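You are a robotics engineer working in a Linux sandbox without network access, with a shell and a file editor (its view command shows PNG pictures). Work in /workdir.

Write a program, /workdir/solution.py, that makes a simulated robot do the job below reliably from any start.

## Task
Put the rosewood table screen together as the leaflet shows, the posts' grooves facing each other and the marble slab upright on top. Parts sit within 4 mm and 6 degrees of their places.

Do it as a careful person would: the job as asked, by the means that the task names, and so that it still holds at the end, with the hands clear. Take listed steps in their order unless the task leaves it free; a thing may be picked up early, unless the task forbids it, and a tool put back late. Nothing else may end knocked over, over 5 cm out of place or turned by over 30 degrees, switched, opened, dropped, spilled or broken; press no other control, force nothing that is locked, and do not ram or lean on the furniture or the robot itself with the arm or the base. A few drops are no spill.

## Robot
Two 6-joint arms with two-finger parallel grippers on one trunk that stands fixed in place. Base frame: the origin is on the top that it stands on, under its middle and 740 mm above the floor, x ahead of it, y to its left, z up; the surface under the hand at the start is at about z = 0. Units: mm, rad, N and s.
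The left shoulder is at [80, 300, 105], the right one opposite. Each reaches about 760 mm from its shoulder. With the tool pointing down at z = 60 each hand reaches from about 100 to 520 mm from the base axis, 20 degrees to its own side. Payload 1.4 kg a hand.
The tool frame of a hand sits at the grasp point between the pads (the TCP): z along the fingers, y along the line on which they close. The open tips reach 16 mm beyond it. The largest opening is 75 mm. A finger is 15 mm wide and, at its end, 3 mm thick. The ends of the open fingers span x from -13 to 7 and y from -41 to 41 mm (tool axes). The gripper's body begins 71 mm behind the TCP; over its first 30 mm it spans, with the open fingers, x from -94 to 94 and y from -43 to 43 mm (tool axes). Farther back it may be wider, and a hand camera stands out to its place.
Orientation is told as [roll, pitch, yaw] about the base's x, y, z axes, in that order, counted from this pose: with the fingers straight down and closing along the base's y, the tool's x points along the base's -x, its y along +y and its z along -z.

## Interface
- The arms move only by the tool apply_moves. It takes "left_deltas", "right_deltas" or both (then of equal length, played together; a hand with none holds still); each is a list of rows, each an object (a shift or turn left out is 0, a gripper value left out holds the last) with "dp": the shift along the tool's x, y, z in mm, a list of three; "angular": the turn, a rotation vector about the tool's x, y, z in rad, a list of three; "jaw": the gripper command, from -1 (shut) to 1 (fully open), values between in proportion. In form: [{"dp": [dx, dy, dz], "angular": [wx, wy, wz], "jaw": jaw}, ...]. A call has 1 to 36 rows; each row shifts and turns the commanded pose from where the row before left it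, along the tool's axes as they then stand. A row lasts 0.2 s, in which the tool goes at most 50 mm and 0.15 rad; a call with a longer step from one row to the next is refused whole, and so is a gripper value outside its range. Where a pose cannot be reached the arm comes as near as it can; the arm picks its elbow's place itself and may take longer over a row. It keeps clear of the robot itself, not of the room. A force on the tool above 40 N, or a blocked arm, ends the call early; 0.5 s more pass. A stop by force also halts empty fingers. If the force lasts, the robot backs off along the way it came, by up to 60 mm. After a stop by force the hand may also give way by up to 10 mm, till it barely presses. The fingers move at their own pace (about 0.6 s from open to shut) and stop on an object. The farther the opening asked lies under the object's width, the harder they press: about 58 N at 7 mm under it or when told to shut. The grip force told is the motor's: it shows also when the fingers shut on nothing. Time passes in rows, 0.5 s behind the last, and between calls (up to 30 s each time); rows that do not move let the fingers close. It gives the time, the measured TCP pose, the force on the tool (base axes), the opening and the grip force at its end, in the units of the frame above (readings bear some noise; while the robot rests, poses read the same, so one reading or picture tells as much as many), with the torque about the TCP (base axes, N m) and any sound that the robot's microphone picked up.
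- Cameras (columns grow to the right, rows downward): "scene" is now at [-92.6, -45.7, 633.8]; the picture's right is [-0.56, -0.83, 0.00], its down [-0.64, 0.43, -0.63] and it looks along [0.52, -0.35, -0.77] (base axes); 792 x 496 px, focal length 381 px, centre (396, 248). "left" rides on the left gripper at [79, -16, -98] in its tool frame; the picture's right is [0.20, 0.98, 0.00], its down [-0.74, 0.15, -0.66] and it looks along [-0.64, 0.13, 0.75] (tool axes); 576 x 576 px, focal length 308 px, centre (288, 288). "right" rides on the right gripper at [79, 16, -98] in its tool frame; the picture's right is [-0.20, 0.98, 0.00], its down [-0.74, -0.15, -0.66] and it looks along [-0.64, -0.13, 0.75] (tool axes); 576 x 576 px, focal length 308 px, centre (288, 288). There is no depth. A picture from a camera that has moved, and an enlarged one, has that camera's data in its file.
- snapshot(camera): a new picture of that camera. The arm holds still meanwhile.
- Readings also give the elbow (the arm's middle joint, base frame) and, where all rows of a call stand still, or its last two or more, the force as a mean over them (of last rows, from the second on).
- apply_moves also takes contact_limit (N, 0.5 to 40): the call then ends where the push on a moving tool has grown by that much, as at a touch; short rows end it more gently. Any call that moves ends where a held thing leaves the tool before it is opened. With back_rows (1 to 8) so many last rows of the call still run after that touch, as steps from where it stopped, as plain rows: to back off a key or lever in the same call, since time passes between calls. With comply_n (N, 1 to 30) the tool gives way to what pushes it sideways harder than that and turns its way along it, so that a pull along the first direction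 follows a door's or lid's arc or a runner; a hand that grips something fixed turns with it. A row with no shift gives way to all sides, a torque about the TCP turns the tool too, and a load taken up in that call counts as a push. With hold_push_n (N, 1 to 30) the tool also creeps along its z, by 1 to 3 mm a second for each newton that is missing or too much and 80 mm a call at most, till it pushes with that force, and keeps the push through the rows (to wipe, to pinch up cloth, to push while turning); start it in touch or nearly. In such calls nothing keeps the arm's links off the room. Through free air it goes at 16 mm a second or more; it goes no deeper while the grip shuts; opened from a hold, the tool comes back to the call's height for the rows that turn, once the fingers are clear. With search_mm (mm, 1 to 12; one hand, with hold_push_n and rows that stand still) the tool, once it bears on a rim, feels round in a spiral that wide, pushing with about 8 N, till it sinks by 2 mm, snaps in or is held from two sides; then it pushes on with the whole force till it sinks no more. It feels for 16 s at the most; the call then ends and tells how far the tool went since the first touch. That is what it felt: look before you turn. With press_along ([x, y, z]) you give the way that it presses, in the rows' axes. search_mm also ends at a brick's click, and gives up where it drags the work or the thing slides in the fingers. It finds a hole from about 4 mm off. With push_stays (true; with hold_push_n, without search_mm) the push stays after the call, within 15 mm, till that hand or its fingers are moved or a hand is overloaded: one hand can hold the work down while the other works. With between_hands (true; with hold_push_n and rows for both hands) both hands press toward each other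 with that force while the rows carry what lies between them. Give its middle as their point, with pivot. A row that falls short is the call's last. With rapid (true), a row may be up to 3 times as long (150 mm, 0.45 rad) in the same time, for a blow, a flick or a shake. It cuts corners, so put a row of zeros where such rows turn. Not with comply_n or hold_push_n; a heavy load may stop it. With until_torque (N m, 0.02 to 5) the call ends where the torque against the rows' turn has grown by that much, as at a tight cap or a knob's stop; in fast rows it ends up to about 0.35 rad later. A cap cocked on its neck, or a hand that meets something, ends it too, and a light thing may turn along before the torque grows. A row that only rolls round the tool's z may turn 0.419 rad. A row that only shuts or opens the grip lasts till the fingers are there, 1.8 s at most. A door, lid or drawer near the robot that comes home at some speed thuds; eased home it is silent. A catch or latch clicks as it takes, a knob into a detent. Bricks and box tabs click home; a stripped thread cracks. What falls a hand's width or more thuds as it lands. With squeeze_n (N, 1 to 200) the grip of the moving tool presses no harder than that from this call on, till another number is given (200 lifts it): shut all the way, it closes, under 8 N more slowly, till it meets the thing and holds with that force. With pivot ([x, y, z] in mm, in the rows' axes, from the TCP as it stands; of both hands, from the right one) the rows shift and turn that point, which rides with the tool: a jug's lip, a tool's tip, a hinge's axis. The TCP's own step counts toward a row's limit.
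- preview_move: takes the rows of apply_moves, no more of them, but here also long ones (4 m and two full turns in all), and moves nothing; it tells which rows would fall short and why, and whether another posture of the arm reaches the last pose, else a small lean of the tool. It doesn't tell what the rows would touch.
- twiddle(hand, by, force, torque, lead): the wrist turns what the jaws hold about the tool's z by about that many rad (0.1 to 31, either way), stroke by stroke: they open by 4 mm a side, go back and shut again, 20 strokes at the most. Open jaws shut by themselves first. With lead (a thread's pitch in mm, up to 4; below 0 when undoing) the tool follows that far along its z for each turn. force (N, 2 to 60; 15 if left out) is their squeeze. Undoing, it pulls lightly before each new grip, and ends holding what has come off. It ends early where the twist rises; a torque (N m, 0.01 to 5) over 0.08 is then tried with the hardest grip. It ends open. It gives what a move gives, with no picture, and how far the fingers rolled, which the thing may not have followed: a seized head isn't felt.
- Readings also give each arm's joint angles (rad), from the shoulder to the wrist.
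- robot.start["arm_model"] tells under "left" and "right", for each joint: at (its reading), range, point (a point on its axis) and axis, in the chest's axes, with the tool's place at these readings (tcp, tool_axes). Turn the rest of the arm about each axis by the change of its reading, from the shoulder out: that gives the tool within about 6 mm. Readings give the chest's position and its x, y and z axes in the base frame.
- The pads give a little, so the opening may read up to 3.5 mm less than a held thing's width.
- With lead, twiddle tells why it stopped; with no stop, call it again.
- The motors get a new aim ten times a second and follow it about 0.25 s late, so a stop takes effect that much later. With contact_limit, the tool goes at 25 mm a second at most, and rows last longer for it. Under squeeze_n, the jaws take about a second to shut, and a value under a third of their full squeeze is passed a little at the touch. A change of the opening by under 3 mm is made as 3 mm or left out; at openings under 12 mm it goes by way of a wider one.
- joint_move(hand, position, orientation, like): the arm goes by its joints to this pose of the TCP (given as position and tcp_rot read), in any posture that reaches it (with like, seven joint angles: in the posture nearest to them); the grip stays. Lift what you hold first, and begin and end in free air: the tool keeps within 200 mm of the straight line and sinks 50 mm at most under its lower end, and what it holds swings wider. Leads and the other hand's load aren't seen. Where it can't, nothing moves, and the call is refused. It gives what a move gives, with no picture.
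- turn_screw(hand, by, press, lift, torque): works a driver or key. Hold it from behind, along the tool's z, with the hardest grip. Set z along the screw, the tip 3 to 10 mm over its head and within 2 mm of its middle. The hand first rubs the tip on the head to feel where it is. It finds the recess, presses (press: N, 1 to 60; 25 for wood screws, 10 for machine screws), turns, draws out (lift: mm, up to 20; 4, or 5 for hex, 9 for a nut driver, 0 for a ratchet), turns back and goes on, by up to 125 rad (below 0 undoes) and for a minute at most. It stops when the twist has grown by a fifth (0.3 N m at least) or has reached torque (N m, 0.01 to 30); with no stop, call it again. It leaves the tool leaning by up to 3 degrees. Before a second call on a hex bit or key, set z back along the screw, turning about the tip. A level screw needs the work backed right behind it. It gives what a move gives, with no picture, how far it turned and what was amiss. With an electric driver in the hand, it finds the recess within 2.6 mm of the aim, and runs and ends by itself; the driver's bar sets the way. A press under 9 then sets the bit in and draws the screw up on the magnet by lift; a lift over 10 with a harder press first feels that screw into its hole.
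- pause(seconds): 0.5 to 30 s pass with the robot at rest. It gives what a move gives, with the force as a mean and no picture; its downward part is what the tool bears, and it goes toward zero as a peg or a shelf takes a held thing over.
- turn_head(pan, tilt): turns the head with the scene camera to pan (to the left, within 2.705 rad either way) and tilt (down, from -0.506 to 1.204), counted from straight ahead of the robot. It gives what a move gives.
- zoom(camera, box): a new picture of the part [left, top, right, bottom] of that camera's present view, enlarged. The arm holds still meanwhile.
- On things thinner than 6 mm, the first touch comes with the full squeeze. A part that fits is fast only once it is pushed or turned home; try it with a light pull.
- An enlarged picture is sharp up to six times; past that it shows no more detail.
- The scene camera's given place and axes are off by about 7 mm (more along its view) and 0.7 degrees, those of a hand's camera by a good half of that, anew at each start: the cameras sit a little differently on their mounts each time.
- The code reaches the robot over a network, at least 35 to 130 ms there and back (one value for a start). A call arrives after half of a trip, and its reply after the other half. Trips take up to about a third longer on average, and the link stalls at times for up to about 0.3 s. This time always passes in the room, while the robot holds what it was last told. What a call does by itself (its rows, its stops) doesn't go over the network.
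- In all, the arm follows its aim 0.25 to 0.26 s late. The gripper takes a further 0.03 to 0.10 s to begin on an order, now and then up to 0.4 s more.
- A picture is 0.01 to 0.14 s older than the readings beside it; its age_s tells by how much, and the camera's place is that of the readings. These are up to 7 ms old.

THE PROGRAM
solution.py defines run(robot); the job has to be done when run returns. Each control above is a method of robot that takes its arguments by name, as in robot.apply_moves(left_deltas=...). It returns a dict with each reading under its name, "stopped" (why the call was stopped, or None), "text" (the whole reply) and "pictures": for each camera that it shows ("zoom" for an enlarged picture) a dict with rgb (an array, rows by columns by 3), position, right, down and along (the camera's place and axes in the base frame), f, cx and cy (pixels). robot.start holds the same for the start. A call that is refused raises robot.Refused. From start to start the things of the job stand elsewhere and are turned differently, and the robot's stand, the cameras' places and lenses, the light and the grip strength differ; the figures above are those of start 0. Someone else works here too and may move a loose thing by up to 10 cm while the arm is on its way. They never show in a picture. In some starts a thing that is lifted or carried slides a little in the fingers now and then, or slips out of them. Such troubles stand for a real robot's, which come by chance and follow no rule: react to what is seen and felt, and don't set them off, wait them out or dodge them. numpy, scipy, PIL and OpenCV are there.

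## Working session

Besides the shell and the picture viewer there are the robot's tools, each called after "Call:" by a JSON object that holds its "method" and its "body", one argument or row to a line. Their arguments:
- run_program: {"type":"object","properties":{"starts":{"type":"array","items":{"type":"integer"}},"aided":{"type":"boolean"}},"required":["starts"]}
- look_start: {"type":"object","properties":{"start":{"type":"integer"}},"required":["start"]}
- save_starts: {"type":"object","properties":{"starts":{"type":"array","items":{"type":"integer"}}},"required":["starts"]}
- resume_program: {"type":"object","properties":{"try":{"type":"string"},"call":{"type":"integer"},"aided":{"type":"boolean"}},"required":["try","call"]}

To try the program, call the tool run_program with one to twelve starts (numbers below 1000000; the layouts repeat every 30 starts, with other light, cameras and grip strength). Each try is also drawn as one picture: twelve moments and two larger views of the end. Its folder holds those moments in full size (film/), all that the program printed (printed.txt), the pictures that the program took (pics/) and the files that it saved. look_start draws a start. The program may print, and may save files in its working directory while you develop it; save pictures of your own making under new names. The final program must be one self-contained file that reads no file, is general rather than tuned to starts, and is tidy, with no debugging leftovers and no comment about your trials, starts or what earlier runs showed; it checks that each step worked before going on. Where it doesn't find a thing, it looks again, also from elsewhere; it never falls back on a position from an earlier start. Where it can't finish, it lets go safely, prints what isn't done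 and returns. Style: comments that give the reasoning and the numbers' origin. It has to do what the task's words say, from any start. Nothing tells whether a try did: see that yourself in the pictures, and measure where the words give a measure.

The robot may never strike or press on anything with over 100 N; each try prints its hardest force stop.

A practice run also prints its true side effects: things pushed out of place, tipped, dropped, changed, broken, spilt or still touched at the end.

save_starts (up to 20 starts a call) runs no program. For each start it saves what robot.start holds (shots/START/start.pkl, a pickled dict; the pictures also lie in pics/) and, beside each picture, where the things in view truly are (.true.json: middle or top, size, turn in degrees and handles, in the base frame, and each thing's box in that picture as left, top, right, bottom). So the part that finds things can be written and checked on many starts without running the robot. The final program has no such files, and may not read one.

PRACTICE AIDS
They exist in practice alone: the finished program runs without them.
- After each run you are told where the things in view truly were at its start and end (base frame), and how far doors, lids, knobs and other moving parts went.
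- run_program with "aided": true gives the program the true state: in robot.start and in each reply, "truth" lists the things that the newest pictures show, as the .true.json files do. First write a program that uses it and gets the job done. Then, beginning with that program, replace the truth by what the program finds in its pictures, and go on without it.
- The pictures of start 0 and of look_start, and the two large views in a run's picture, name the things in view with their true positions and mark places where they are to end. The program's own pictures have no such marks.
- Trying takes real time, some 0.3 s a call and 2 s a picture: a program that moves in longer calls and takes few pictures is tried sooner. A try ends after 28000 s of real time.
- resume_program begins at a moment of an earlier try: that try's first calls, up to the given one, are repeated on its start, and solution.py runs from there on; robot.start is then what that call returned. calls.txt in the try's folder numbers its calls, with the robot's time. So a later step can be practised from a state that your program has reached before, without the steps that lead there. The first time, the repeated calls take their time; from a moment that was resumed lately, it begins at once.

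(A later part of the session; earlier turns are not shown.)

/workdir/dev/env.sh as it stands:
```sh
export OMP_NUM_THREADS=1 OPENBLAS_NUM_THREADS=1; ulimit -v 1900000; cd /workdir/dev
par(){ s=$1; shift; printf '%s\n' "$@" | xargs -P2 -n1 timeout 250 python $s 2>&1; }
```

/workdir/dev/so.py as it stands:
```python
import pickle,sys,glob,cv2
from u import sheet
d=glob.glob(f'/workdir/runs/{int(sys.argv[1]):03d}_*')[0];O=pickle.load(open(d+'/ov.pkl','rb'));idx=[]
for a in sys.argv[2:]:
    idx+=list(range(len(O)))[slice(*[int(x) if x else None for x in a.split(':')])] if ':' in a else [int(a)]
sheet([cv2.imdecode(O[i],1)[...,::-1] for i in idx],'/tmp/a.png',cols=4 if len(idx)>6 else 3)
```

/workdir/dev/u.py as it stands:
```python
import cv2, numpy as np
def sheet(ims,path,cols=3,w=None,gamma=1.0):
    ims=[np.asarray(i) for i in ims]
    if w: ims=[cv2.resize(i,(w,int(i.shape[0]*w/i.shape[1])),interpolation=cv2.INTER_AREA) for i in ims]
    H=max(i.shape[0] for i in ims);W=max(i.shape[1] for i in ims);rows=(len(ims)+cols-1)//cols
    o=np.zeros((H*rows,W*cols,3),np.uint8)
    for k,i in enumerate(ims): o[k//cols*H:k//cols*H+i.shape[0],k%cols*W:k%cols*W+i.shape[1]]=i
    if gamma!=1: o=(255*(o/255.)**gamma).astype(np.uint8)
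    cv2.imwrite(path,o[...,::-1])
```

```bash
cd /workdir; cat /tmp/ps.txt; cat > dev/lg <<'EOF'
#!/bin/bash
# lg RUN_START FROM TO [extra grep -v]
f=$(ls -d /workdir/runs/0*$1/log.txt | head -1)
grep -v -E "swing|\]   at |ways|learn miss${4:+|$4}" $f | awk -F'[][]' -v a=$2 -v b=$3 '$2+0>=a && $2+0<=b' | cut -c1-160 | sed -E 's/ +/ /g; s/\[ /[/g'
EOF
chmod +x dev/lg; dev/lg 19_start1 392 438 | head -50; ls runs/019_start1/pics | wc -l;  ls runs/019_start1/pics | sed -n '225,250p'
```

```text
USER       PID %CPU %MEM    VSZ   RSS TTY      STAT START   TIME COMMAND
[392] jaw 20 -> 20.2
[393] line to [245.1 -131.3 81.3] miss [4.7 3.4 7.4] F [0.5 -1.1 -2. ] w 20.2
[394] line to [240.1 -112. 111.3] miss [4.3 2.5 4.3] F [-0.9 -2.3 -1.6] w 20.2
[395] fit 176 c395 r stand True 0.44/0.43 sh0.39 f 416 [0.3 1.5 -0.3 0.2 -0.1 0.3]
[395] ## c395 724s plan(0s) panel:r -> panel tilt 22 drop 8
[396] jaw 20 -> 20.2
[398] fit 177 c398 r holder True 0.62/0.62 sh0.52 f 395 [0.2 0.6 -0.5 -0. -0. 0.4]
[398] fit 178 c398 r panel True 0.61/0.62 sh0.68 f 395 [-0.6 0. -0.2 -0. 0.7 0. ]
[399] line to [225.4 28.3 66.2] miss [1.8 1.5 -1.5] F [-1. 0.2 2.2] w 20.2
[400] fit 179 c400 r holder True 0.65/0.64 sh0.56 f 308 [0.8 0.3 -0.2 0.1 -0. 0.1]
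[400] fit 180 c400 r panel True 0.59/0.61 sh0.73 f 308 [-0.1 -0.1 0. -0.2 -0.1 0. ]
[402] settled [0.5 -0.5 0.3] rot [0.3 -0.4 0. ] F [-0.4 -1.5 0.8]
[403] line to [225.8 28.6 44.2] miss [-0.6 -0.5 1. ] F [1.2 3.2 0.6] w 20.2
[404] jaw 0.0 -> 7.0
[405] line to [225. 28.3 70.4] miss [3.6 3.3 9.4] F [0.7 -0.1 -1.5] w 7.0
[406] line to [203.4 32.6 103.8] miss [3.7 3.3 10.6] F [0.2 -0.5 -1. ] w 7.0
[407] fit 181 c407 r panel True 0.63/0.63 sh0.39 f 509 [0.2 -0. 0.1 -0.1 -0.5 -0. ]
[408] ## STOP apply_moves stopped in row 4 (right hand): the held thing left the tool; the commanded pose is now the measured one
[408] ## c408 Trouble: the right arm was stopped in row 4 (right hand): the held thing left the tool; the commanded pose is now the measured one.
[409] jaw 12.0 -> 12.0
[410] line to [191. 16. 188.] miss [-0.8 1.1 1.4] F [-2.3 -2.3 -2.9] w 12.0
[413] fit 182 c413 s holder True 0.56/0.56 sh0.80 f 1004 [0.6 -0.7 -0. 0. -0. 0.1]
[413] fit 183 c413 s slab True 0.65/0.64 sh0.80 f 1004 [-0.1 -0.1 0.1 -0.4 0.2 0. ]
[414] fit 184 c414 s stand True 0.52/0.53 sh0.76 f 1195 [0. 0.7 -0. -0.1 0.1 -0.2]
[414] fit 185 c414 s bracket1 True 0.63/0.63 sh0.41 f 1195 [-0.6 0.1 0.2 -0. 0.2 -0.1]
[414] fit 186 c414 s bracket2 True 0.69/0.73 sh0.42 f 1195 [-0.9 0. 0.3 -0.1 0.1 -0.1]
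[414] fit 187 c414 s bracket3 True 0.61/0.63 sh0.77 f 1195 [-0.3 -0.1 -0.1 0. 0.4 -0. ]
[414] fit 188 c414 s bracket4 True 0.70/0.70 sh0.69 f 1195 [-0.1 0. 0.3 -0.3 -0.5 -0.6]
[414] fit 189 c414 s post1 True 0.66/0.68 sh0.84 f 1195 [-0. -0. -0.2 0.1 0.2 -0.1]
[414] fit 190 c414 s post2 True 0.59/0.66 sh0.74 f 1195 [-0.1 -0.3 -1.8 1.1 0.3 1.9]
[420] fit 191 c420 s panel id 0.21 sh0.77 f 1280 [0.3 0.9 -9.6 -2. 1.7 0.7]
[421] fit 192 c421 s panel id 0.21 sh0.57 f 1693 [-0.1 1.4 -11.7 -3.5 0. 0.1]
[423] fit 193 c423 r holder True 0.77/0.78 sh0.30 f 308 [0.5 -0.8 -0.8 -0. 0.1 -0. ]
[423] fit 194 c423 r stand True 0.64/0.64 sh0.69 f 308 [-0.2 0. 0.2 -0. 0.1 -0.1]
[426] fit 195 c426 l holder True 0.63/0.63 sh0.73 f 308 [0.7 -0.9 -1.2 -0. -0.1 0.1]
[426] fit 196 c426 l stand True 0.68/0.68 sh0.14 f 308 [0.1 -0.3 0.2 -0.1 -0. 0.1]
[429] fit 197 c429 r holder True 0.86/0.86 sh0.05 f 308 [-0.7 0.2 -0.3 0. 0.1 0. ]
[429] fit 198 c429 r stand True 0.65/0.65 sh0.72 f 308 [0.7 0.4 0.2 0. -0.1 0.1]
[432] fit 199 c432 r holder True 0.79/0.78 sh0.30 f 308 [1.2 0.2 0.4 -0. -0.1 0.1]
[432] fit 200 c432 r stand True 0.61/0.61 sh0.56 f 308 [0.1 0.1 -0.2 -0.2 0. -0.1]
[435] fit 201 c435 l holder True 0.63/0.71 sh0.33 f 308 [-0.8 -0.4 -0.1 0.2 0. -0.1]
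[435] fit 202 c435 l stand True 0.67/0.67 sh0.20 f 308 [-0.8 -0.8 1.4 -0.1 0.1 -0.1]
[438] fit 203 c438 r rail True 0.80/0.80 sh1.00 f 308 [-1.2 -0. -0.9 -0.1 0.1 -0.2]
[438] ## c438 Trouble: not found: panel.
530
408_zoom.json
408_zoom.png
414_zoom.json
414_zoom.png
417_zoom.json
417_zoom.png
419_zoom.json
419_zoom.png
422_zoom.json
422_zoom.png
423_right.json
423_right.png
432_zoom.json
432_zoom.png
435_zoom.json
435_zoom.png
437_right.json
437_right.png
445_zoom.json
445_zoom.png
451_zoom.json
451_zoom.png
452_zoom.json
452_zoom.png
453_zoom.json
453_zoom.png
```

View /workdir/runs/019_start1/film.png

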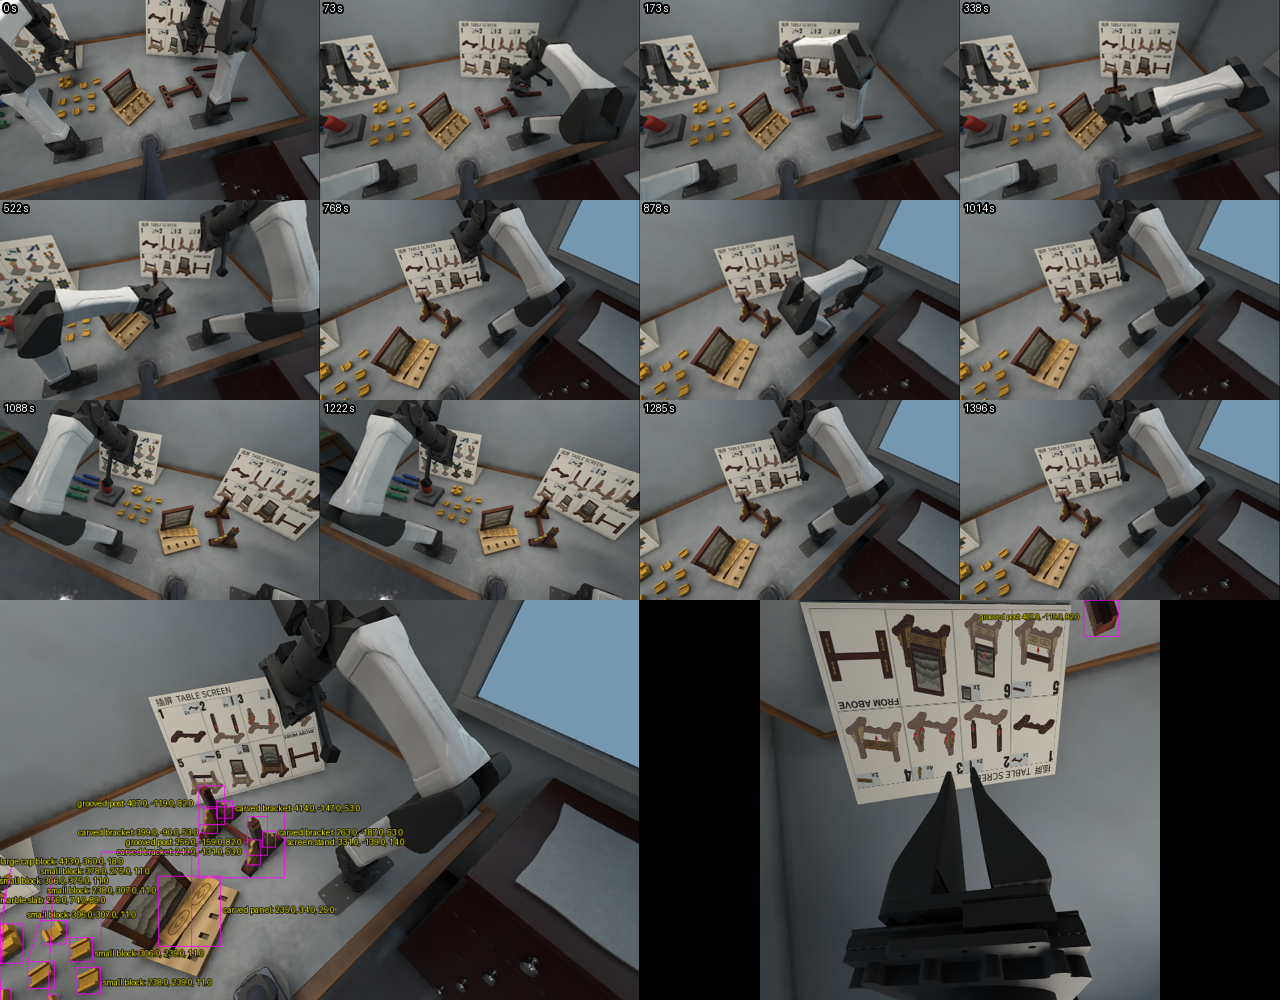

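```bash
cd /workdir; dev/lg 19_start9 188 256 | head -70; grep "## c" runs/019_start9/log.txt | cut -c1-120
```

```text
[189] settled [-0.3 0.6 -0.1] rot [-0.2 -0.1 0.3] F [-0.2 -1.8 1.1]
[190] fit 84 c190 s post2 True 0.74/0.77 sh0.58 f 1212 [-0. -0. 0. 0.1 0.6 -0.1]
[190] fit 85 c190 s stand True 0.63/0.63 sh0.85 f 1212 [-0.5 0.7 -0. 0. 0. 0.1]
[191] fit 86 c191 r post2 True 0.52/0.55 sh0.48 f 371 [0. 0. 0. 0. -0. 0.]
[191] fit 87 c191 r stand True 0.64/0.64 sh0.47 f 371 [0.6 -0.3 -0.2 0.1 -0. -0.1]
[195] settled [0.1 -1. -1.2] rot [0. 0.2 0.1] F [1. -1.2 0.1]
[196] line to [240.3 -177.8 79. ] miss [-0.6 -1.1 -3. ] F [0.1 -1.7 3.9] w 19.2
[197] line to [240.3 -177.8 67.1] miss [-0.8 -1.2 -1.2] F [0. -1.1 0.1] w 19.2
[198] line to [240.3 -177.8 63.5] miss [-0.8 -1. -2.9] F [-1.2 -0.9 2.4] w 19.2
[199] line to [241.1 -176.8 66.4] miss [0. -0. -0.1] F [-1.2 0. 2.1] w 19.2
[200] jaw 36 -> 36.2
[201] line to [241.2 -194.7 75.3] miss [0.5 0.4 -1.4] F [-0.9 3.3 -0.5] w 36.2
[202] line to [241.2 -212.6 84.3] miss [1. 0.9 -2.2] F [-0.7 2.2 -1.1] w 36.2
[203] fit 88 c203 r stand True 0.49/0.49 sh0.79 f 415 [-0.4 -0.2 0.4 -0. -0. -0.7]
[203] fit 89 c203 r post2 True 0.46/0.58 sh0.93 f 415 [-0.1 0.4 0.4 -0.4 -0.4 -2.1]
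[203] ## c203 394s plan(0s) post2:r -> post1 tilt 48 drop 0
[204] jaw 34 -> 33.2
[208] fit 90 c208 r stand True 0.61/0.61 sh0.64 f 499 [0.5 -0.9 -0. -0. -0.1 0.3]
[208] fit 91 c208 r post2 True 0.46/0.84 sh0.80 f 499 [0.8 0.1 -0.4 -0.9 0.6 -2.4]
[209] line to [214.5 -160.3 89. ] miss [-0.4 2.1 -3.7] F [-2.3 1.5 1.9] w 33.2
[210] fit 92 c210 r stand True 0.64/0.64 sh0.64 f 394 [-0.3 1.2 -0.4 0.1 -0. -0.2]
[210] fit 93 c210 r post2 True 0.48/0.83 sh0.71 f 394 [0.5 0.3 0. -1.2 0.1 -2.4]
[212] settled [-0.2 -0.2 0.3] rot [0.1 0.1 0. ] F [-0.9 0.7 -0.2]
[213] line to [227.9 -160.7 70.9] miss [0. 0.8 0.7] F [-1.2 0.4 0.7] w 33.2
[214] jaw 0.0 -> 17.4
[215] line to [228.1 -161. 99.3] miss [6.4 7.1 9.6] F [-0.8 -0.3 -5. ] w 17.2
[216] line to [228.1 -161. 115.3] miss [6.8 6.4 9.7] F [0.8 1.1 -3.5] w 17.2
[217] fit 94 c217 r post2 True 0.33/0.35 sh0.35 f 401 [0.1 0.9 -0.6 1.3 -0. 0. ]
[220] fit 95 c220 r post2 False 0.18/0.30 sh0.35 f 308 [0.7 6.6 -1.3 6.7 -0.5 -0.5]
[220] fit 96 c220 r stand False 0.07/0.08 sh0.68 f 308 [-0.2 -0. 0.1 -0. 0. -0.1]
[221] fit 97 c221 s post2 None 0.17/0.19 sh0.21 f 1852 [1.2 3.1 -0.2 0.8 -0.4 0. ]
[221] ## c221 Trouble: the post2 is not where it was.
[222] line to [236.8 -188.8 112.4] miss [4.1 7.8 8.7] F [0. 0.6 -3.5] w 17.2
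[225] fit 98 c225 r post2 False 0.19/0.30 sh0.35 f 308 [0.8 6.5 -1.7 5.4 -0.7 -0.4]
[225] fit 99 c225 r stand False 0.08/0.12 sh0.68 f 308 [-1.1 -1.6 1.2 -0.2 0.2 0.3]
[226] fit 100 c226 s post2 None 0.19/0.20 sh0.21 f 1863 [1. 2.4 -0.1 0.5 -0.3 -0. ]
[226] ## c226 Trouble: the post2 is not where it was.
[227] line to [239.5 -185.6 114.1] miss [4. 6.7 8.4] F [-0.5 0.8 -4.7] w 17.2
[230] fit 101 c230 r post2 True 0.15/0.65 sh0.33 f 308 [0.8 6.8 0.3 3.8 -0.2 -1.6]
[230] fit 102 c230 r stand False 0.12/0.11 sh0.57 f 308 [-0.4 1.1 0.1 0. 0. -0.1]
[231] fit 103 c231 s stand None 0.06/0.19 sh0.23 f 1205 [-26.2 2.5 -0. 0. -0. -10.5]
[231] ## c231 Trouble: the stand is not where it was.
[231] ## c231 Trouble: the post2 can be put nowhere.
[232] line to [226.9 -161.3 98.9] miss [-0.3 0.5 -1. ] F [-0.3 1.1 1.9] w 17.2
[233] line to [226.9 -161.3 84.9] miss [-1. 1.1 -1.9] F [-1. 0.7 0.5] w 17.2
[234] line to [226.9 -161.3 71.8] miss [-7.5 -2.3 -14.6] F [-2. 0.9 6.2] w 17.2
[235] jaw 29.2 -> 29.2
[236] line to [231.7 -162.1 86. ] miss [-0.7 3. 3.2] F [-0.6 0.9 -2. ] w 29.2
[238] fit 104 c238 s holder False 0.09/0.12 sh0.79 f 1079 [0. -0.2 -0. -0. 0. -0.1]
[238] fit 105 c238 s bracket1 False 0.09/0.08 sh0.82 f 1079 [-0.3 1.6 0. -1.3 -0.2 0.1]
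[238] fit 106 c238 s bracket2 False 0.19/0.18 sh0.82 f 1079 [0.6 1.3 0.1 0.5 0.5 0.1]
[238] fit 107 c238 s bracket3 False 0.17/0.18 sh0.81 f 1079 [-0.7 -0.2 -0.1 0.4 -0.5 -1. ]
[238] fit 108 c238 s bracket4 False 0.22/0.24 sh0.81 f 1079 [0.2 -0.1 -0. 0.2 -0.1 0.1]
[238] fit 109 c238 s panel False 0.11/0.33 sh0.65 f 1079 [0.4 0.4 -2.2 -0.7 -2.1 -4.1]
[238] fit 110 c238 s slab False 0.05/0.06 sh0.80 f 1079 [0.3 0.4 -0. -0.2 -0.2 0.3]
[239] fit 111 c239 s rail False 0.08/0.15 sh1.00 f 1852 [-31.2 9.8 -0. 0. 0. -26.2]
[244] fit 112 c244 s holder id 0.16/0.45 sh0.75 f 1221 [-1.7 -7.8 0.5 0. -0.1 4.3]
[245] fit 113 c245 s holder id 0.09/0.13 sh0.65 f 1237 [-9.6 -4. -0. 0.1 -0. 9.2]
[246] fit 114 c246 s holder id 0.28/0.45 sh0.74 f 1221 [0.9 0.3 0.6 0. -0.1 4.3]
[247] fit 115 c247 s stand id 0.57/0.51 sh0.93 f 1722 [7.4 -3.1 -0.3 0.1 0.1 1.9]
[248] fit 116 c248 s rail id 0.40/0.16/0.23 sh1.00 f 1852 [3.5 4.4 -0.1 -0. -0. -0. ]
[249] fit 117 c249 s post2 id 0.45/0.54/0.26 sh1.00 f 1785 [-0.1 -1.4 -0.9 -1.7 0. -0. ]
[250] fit 118 c250 s rail id 0.43 sh1.00 f 1863 [-0.7 5.8 -0.1 -0. -0. -1.6]
[256] fit 119 c256 s rail id 0.49 sh1.00 f 1863 [-24.8 -5. -0.7 -0. 0.2 0.2]
[256] ## EXC PicklingError("Can't pickle <class '<run_path>.Grasp'>: import of module '<run_path>' failed")
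[256] Traceback (most recent call last):
[256] ## c256 File "solution.py", line 2368, in _
[256] ## sdr> sdr> p1r* p1r p2r> p2r p2r
[256] ## end calls 256 pics 89 real 476s sim 412s
[37] ## c37 100s plan(20s) stand:r -> ([320.0, -160.0], 180) tilt 0 drop 0
[55] ## c55 164s plan(23s) stand:r -> ([320.0, -160.0], 180) tilt 0 drop 0
[81] ## c81 222s plan(18s) post1:r -> post2 tilt 63 drop 0
[114] ## c114 278s plan(0s) post1:r -> post2 tilt 48 drop 0
[144] ## c144 323s plan(1s) post2:r -> ([196.0, -317.0], -102) tilt 18 drop 0
[169] ## c169 349s plan(0s) post2:r -> post1 tilt 63 drop 0
[203] ## c203 394s plan(0s) post2:r -> post1 tilt 48 drop 0
[221] ## c221 Trouble: the post2 is not where it was.
[226] ## c226 Trouble: the post2 is not where it was.
[231] ## c231 Trouble: the stand is not where it was.
[231] ## c231 Trouble: the post2 can be put nowhere.
[256] ## c256 File "solution.py", line 2368, in _
```

View /workdir/runs/019_start9/film.png

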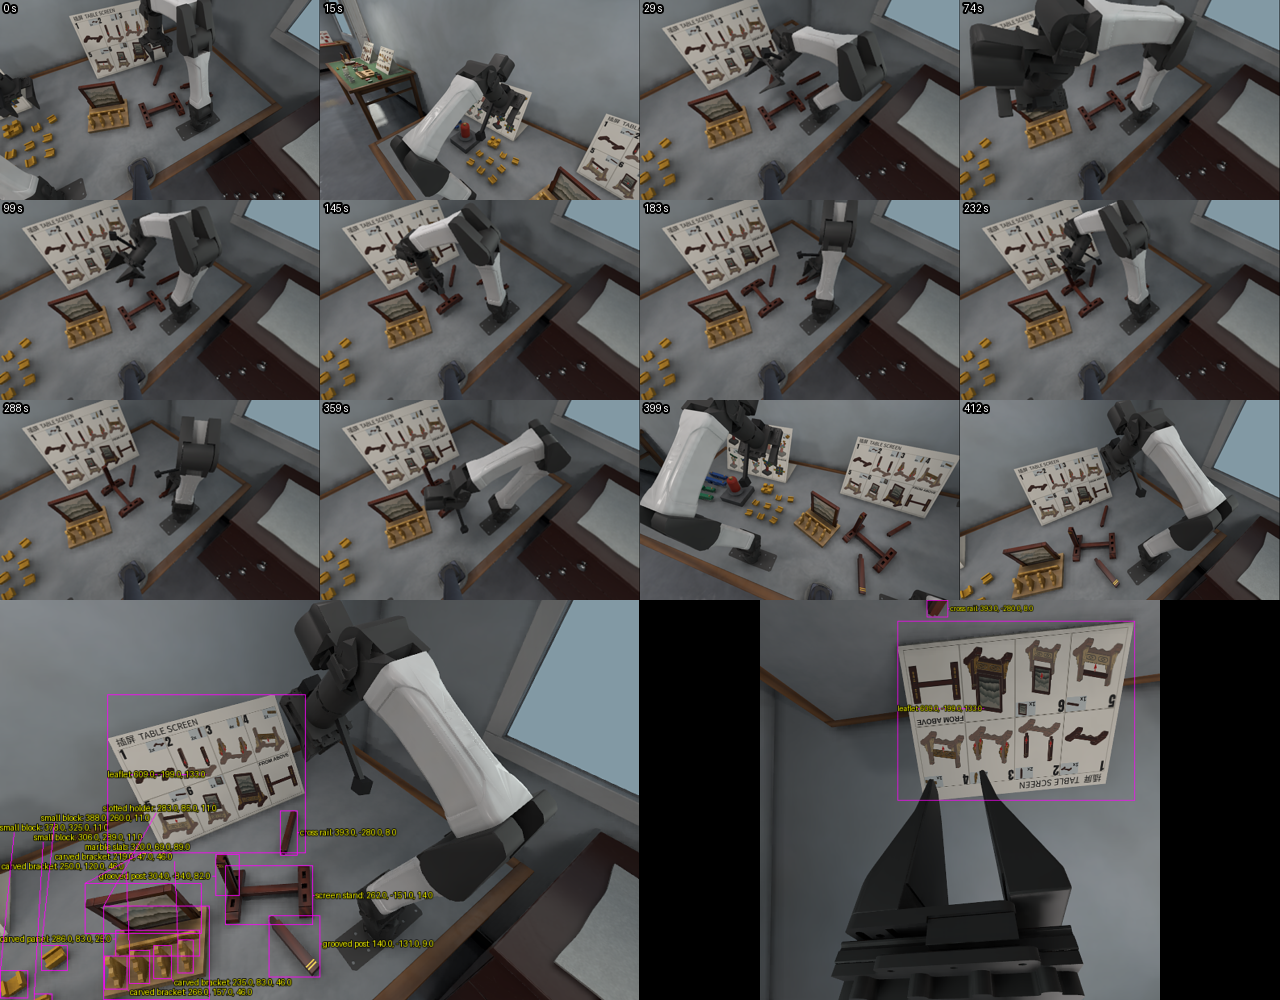

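```bash
cd /workdir; grep swing runs/019_start1/log.txt | sed -E 's/ +/ /g; s/\[ /[/g' | awk 'NR%3==0' | head -40 | cut -c1-120; grep -E "learn|line|jaw" runs/019_start9/log.txt | awk -F'[][]' '$2+0>=204 && $2+0<=216' | sed -E 's/ +/ /g; s/\[ /[/g'; . dev/env.sh; sed -i 's/f.\/workdir\/runs\/{int(sys.argv\[1\]):03d}_\*.)\[0\]/f"\/workdir\/runs\/0*{sys.argv[1]}")[0]/' so.py; python so.py 19_start9 89 91 93 94 95 101
```

```text
[6] swing left [-0.01, 0.15, 1.27, 1.45, -0.01, 0.01] err mrad [0.3 -3.4 -5.6 3.5 1.9 -0.1]
[35] swing right [-0.23, -0.49, 2.21, 1.17, 0.13, 1.24] err mrad [-5.3 -1.2 4.8 -7.6 -1.1 6.3]
[40] swing right [-0.65, -0.19, 2.12, 1.26, -0.2, 1.21] err mrad [-1.5 -0.1 1.5 -6.5 -6.4 1.3]
[47] swing right [0.62, -0.75, 2.68, 0.24, 0.76, -1.12] err mrad [-2.8 2.3 6.6 -3.8 4.6 -2.2]
[53] swing right [-1.09, -0.14, 2.37, 1.33, 0.73, -1.26] err mrad [-4.2 -4.8 3.9 6.8 -9.3 6.3]
[68] swing right [0.48, 0.36, 1.68, 1.16, -0.01, -0.43] err mrad [-8.3 11.6 -11.2 -3.5 -1.9 -0.5]
[92] swing right [-0.82, 0.12, 1.74, 1.34, 0.46, -0.79] err mrad [-0.8 -7. -16.8 17.2 4.6 1.2]
[113] swing right [0.74, -0.31, 2.02, 0.63, -0.6, -0.4] err mrad [-10.8 -4.3 -20.1 16.7 7.5 1.6]
[128] swing right [0.11, -0.34, 2.24, 1.09, 1.09, 1.38] err mrad [-2.8 6. -3. 10.6 14.4 18.1]
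[147] swing right [1.3, -0.38, 1.84, 1.48, -0.81, -1.17] err mrad [-10.9 -1.8 2.3 9.3 1.2 11.5]
[160] swing right [0.25, -0.34, 2.27, 0.99, 0.83, 1.25] err mrad [-13.1 18.5 -10.7 15. 18.1 22.1]
[188] swing right [1.27, -0.42, 2.4, 0.36, -0.55, -0.37] err mrad [-13.6 -6.2 -24.6 19.7 14.8 3.4]
[207] swing right [-0.03, -0.15, 1.49, 1.35, 0.95, 1.68] err mrad [-5. 17.8 -32.8 19.8 7.1 3.3]
[220] swing right [-0.03, -0.32, 1.67, 1.35, 0.96, 1.67] err mrad [-14.4 27.8 -33.6 31.6 19.7 24. ]
[239] swing right [1.21, 0.32, 1.39, 1.31, -0.12, -0.56] err mrad [-8.1 11.8 -26. 15. 11.4 5.4]
[259] swing right [0.69, 0.33, 1.48, 1.26, -0.11, -0.63] err mrad [-11. 21.4 -29.8 17.7 16.5 13.3]
[273] swing left [-1.32, -0.35, 1.4, 1.4, 0.68, -0.37] err mrad [-7.3 -6.7 10.1 6.6 9. 11. ]
[277] swing left [-2.18, -0.58, 2.2, 1.45, 1.11, -0.29] err mrad [-3.5 5. -8.9 3.3 0.4 4.5]
[281] swing left [-0.68, 0.6, 0.77, 1.33, -0.59, -1.77] err mrad [0.3 3.1 9.9 -10.6 -10.9 9.5]
[286] swing left [0.3, -0.21, 1.64, 1.36, -0.92, 1.79] err mrad [5. -8.8 4.6 2.9 -10. 2.1]
[291] swing left [-1.23, 0.34, 1.46, 0.91, 0.9, 1.11] err mrad [5.5 10.1 3.8 -8.6 -3.2 -4.8]
[304] swing left [-0.66, 0.44, 1.6, 0.39, -0.69, -0.57] err mrad [5.4 13.5 7.6 -12.5 -10.5 -0.7]
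[341] swing left [-1.31, -0.17, 1.74, 1.36, 0.17, -1.16] err mrad [4.5 -4.8 1.7 6.4 3.6 -12.1]
[354] swing left [-1.15, -0.18, 1.51, 1.32, -0.19, 1.74] err mrad [7.5 -1. -10.5 2.3 -6.9 6.1]
[367] swing left [-0.01, -0.35, 1.4, 1.4, 0.0, 0.0] err mrad [10.1 1.4 -11.3 8.1 1.9 -6.6]
[397] swing right [1.05, 0.21, 1.38, 1.29, 0.28, 1.15] err mrad [-5.6 16.6 -31.8 15.1 15.1 12.8]
[424] swing right [0.01, -0.35, 1.4, 1.4, 0.0, 0.0] err mrad [0.8 -3.5 -7.5 9.2 0.7 9.4]
[428] swing right [0.74, -0.36, 1.82, 1.2, -0.39, 1.76] err mrad [4.5 -0.8 12.1 -9.4 -6.7 7.9]
[433] swing right [0.01, -0.35, 1.4, 1.4, 0.0, 0.0] err mrad [-3.2 3.4 -11.9 10.7 3.1 3.4]
[437] swing right [-1.31, -0.43, 2.2, 1.2, -0.15, -1.72] err mrad [-3.3 0.1 9.2 -10.4 -5.3 -2.6]
[452] swing right [0.01, -0.35, 1.4, 1.4, 0.0, 0.0] err mrad [-1.1 -3.9 -1.8 2.3 -2.6 4.7]
[456] swing right [0.05, 0.02, 1.77, 1.19, 0.3, -0.02] err mrad [3.9 7.2 10.8 -11.6 7.5 -3.1]
[461] swing right [0.01, -0.35, 1.4, 1.4, 0.0, 0.0] err mrad [-7. -2.2 -5.1 5.5 1.3 6.7]
[465] swing left [-0.01, -0.35, 1.4, 1.4, 0.0, 0.0] err mrad [7.9 -1.4 -5.7 15.3 3.3 -8.2]
[479] swing right [0.22, -0.04, 1.69, 1.17, 0.24, 1.39] err mrad [5.3 2.7 13.1 -10.5 4.9 3.6]
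[484] swing left [-0.01, -0.35, 1.4, 1.4, 0.0, 0.0] err mrad [8.2 -2.7 -14. 12.4 5.5 -1.5]
[488] swing right [1.12, -0.26, 1.51, 1.33, 0.15, 0.92] err mrad [3. -5.2 -1.9 1.9 -0.9 5.8]
[492] swing right [-1.55, -0.6, 2.24, 1.33, 0.17, 0.12] err mrad [-5.4 1.4 10.3 -13.7 -0.8 1. ]
[507] swing right [-0.47, 0.16, 2.23, 0.98, 1.13, -0.96] err mrad [-5.7 8.5 8.7 -4.2 10.8 0.2]
[512] swing left [-0.01, -0.35, 1.4, 1.4, 0.0, 0.0] err mrad [1. -1. -13.5 12.7 5.3 -9.9]
[204] jaw 34 -> 33.2
[209] line to [214.5 -160.3 89. ] miss [-0.4 2.1 -3.7] F [-2.3 1.5 1.9] w 33.2
[211] learn miss [-0.9 1.8 -3.6] lead [0. 0. 0. 0. 0. 0.]
[212] learn miss [-0.2 -0.2 0.3] lead [1.4 14.3 2.5 -8.2 9.1 1.1]
[213] line to [227.9 -160.7 70.9] miss [0. 0.8 0.7] F [-1.2 0.4 0.7] w 33.2
[214] jaw 0.0 -> 17.4
[215] line to [228.1 -161. 99.3] miss [6.4 7.1 9.6] F [-0.8 -0.3 -5. ] w 17.2
[216] line to [228.1 -161. 115.3] miss [6.8 6.4 9.7] F [0.8 1.1 -3.5] w 17.2
```

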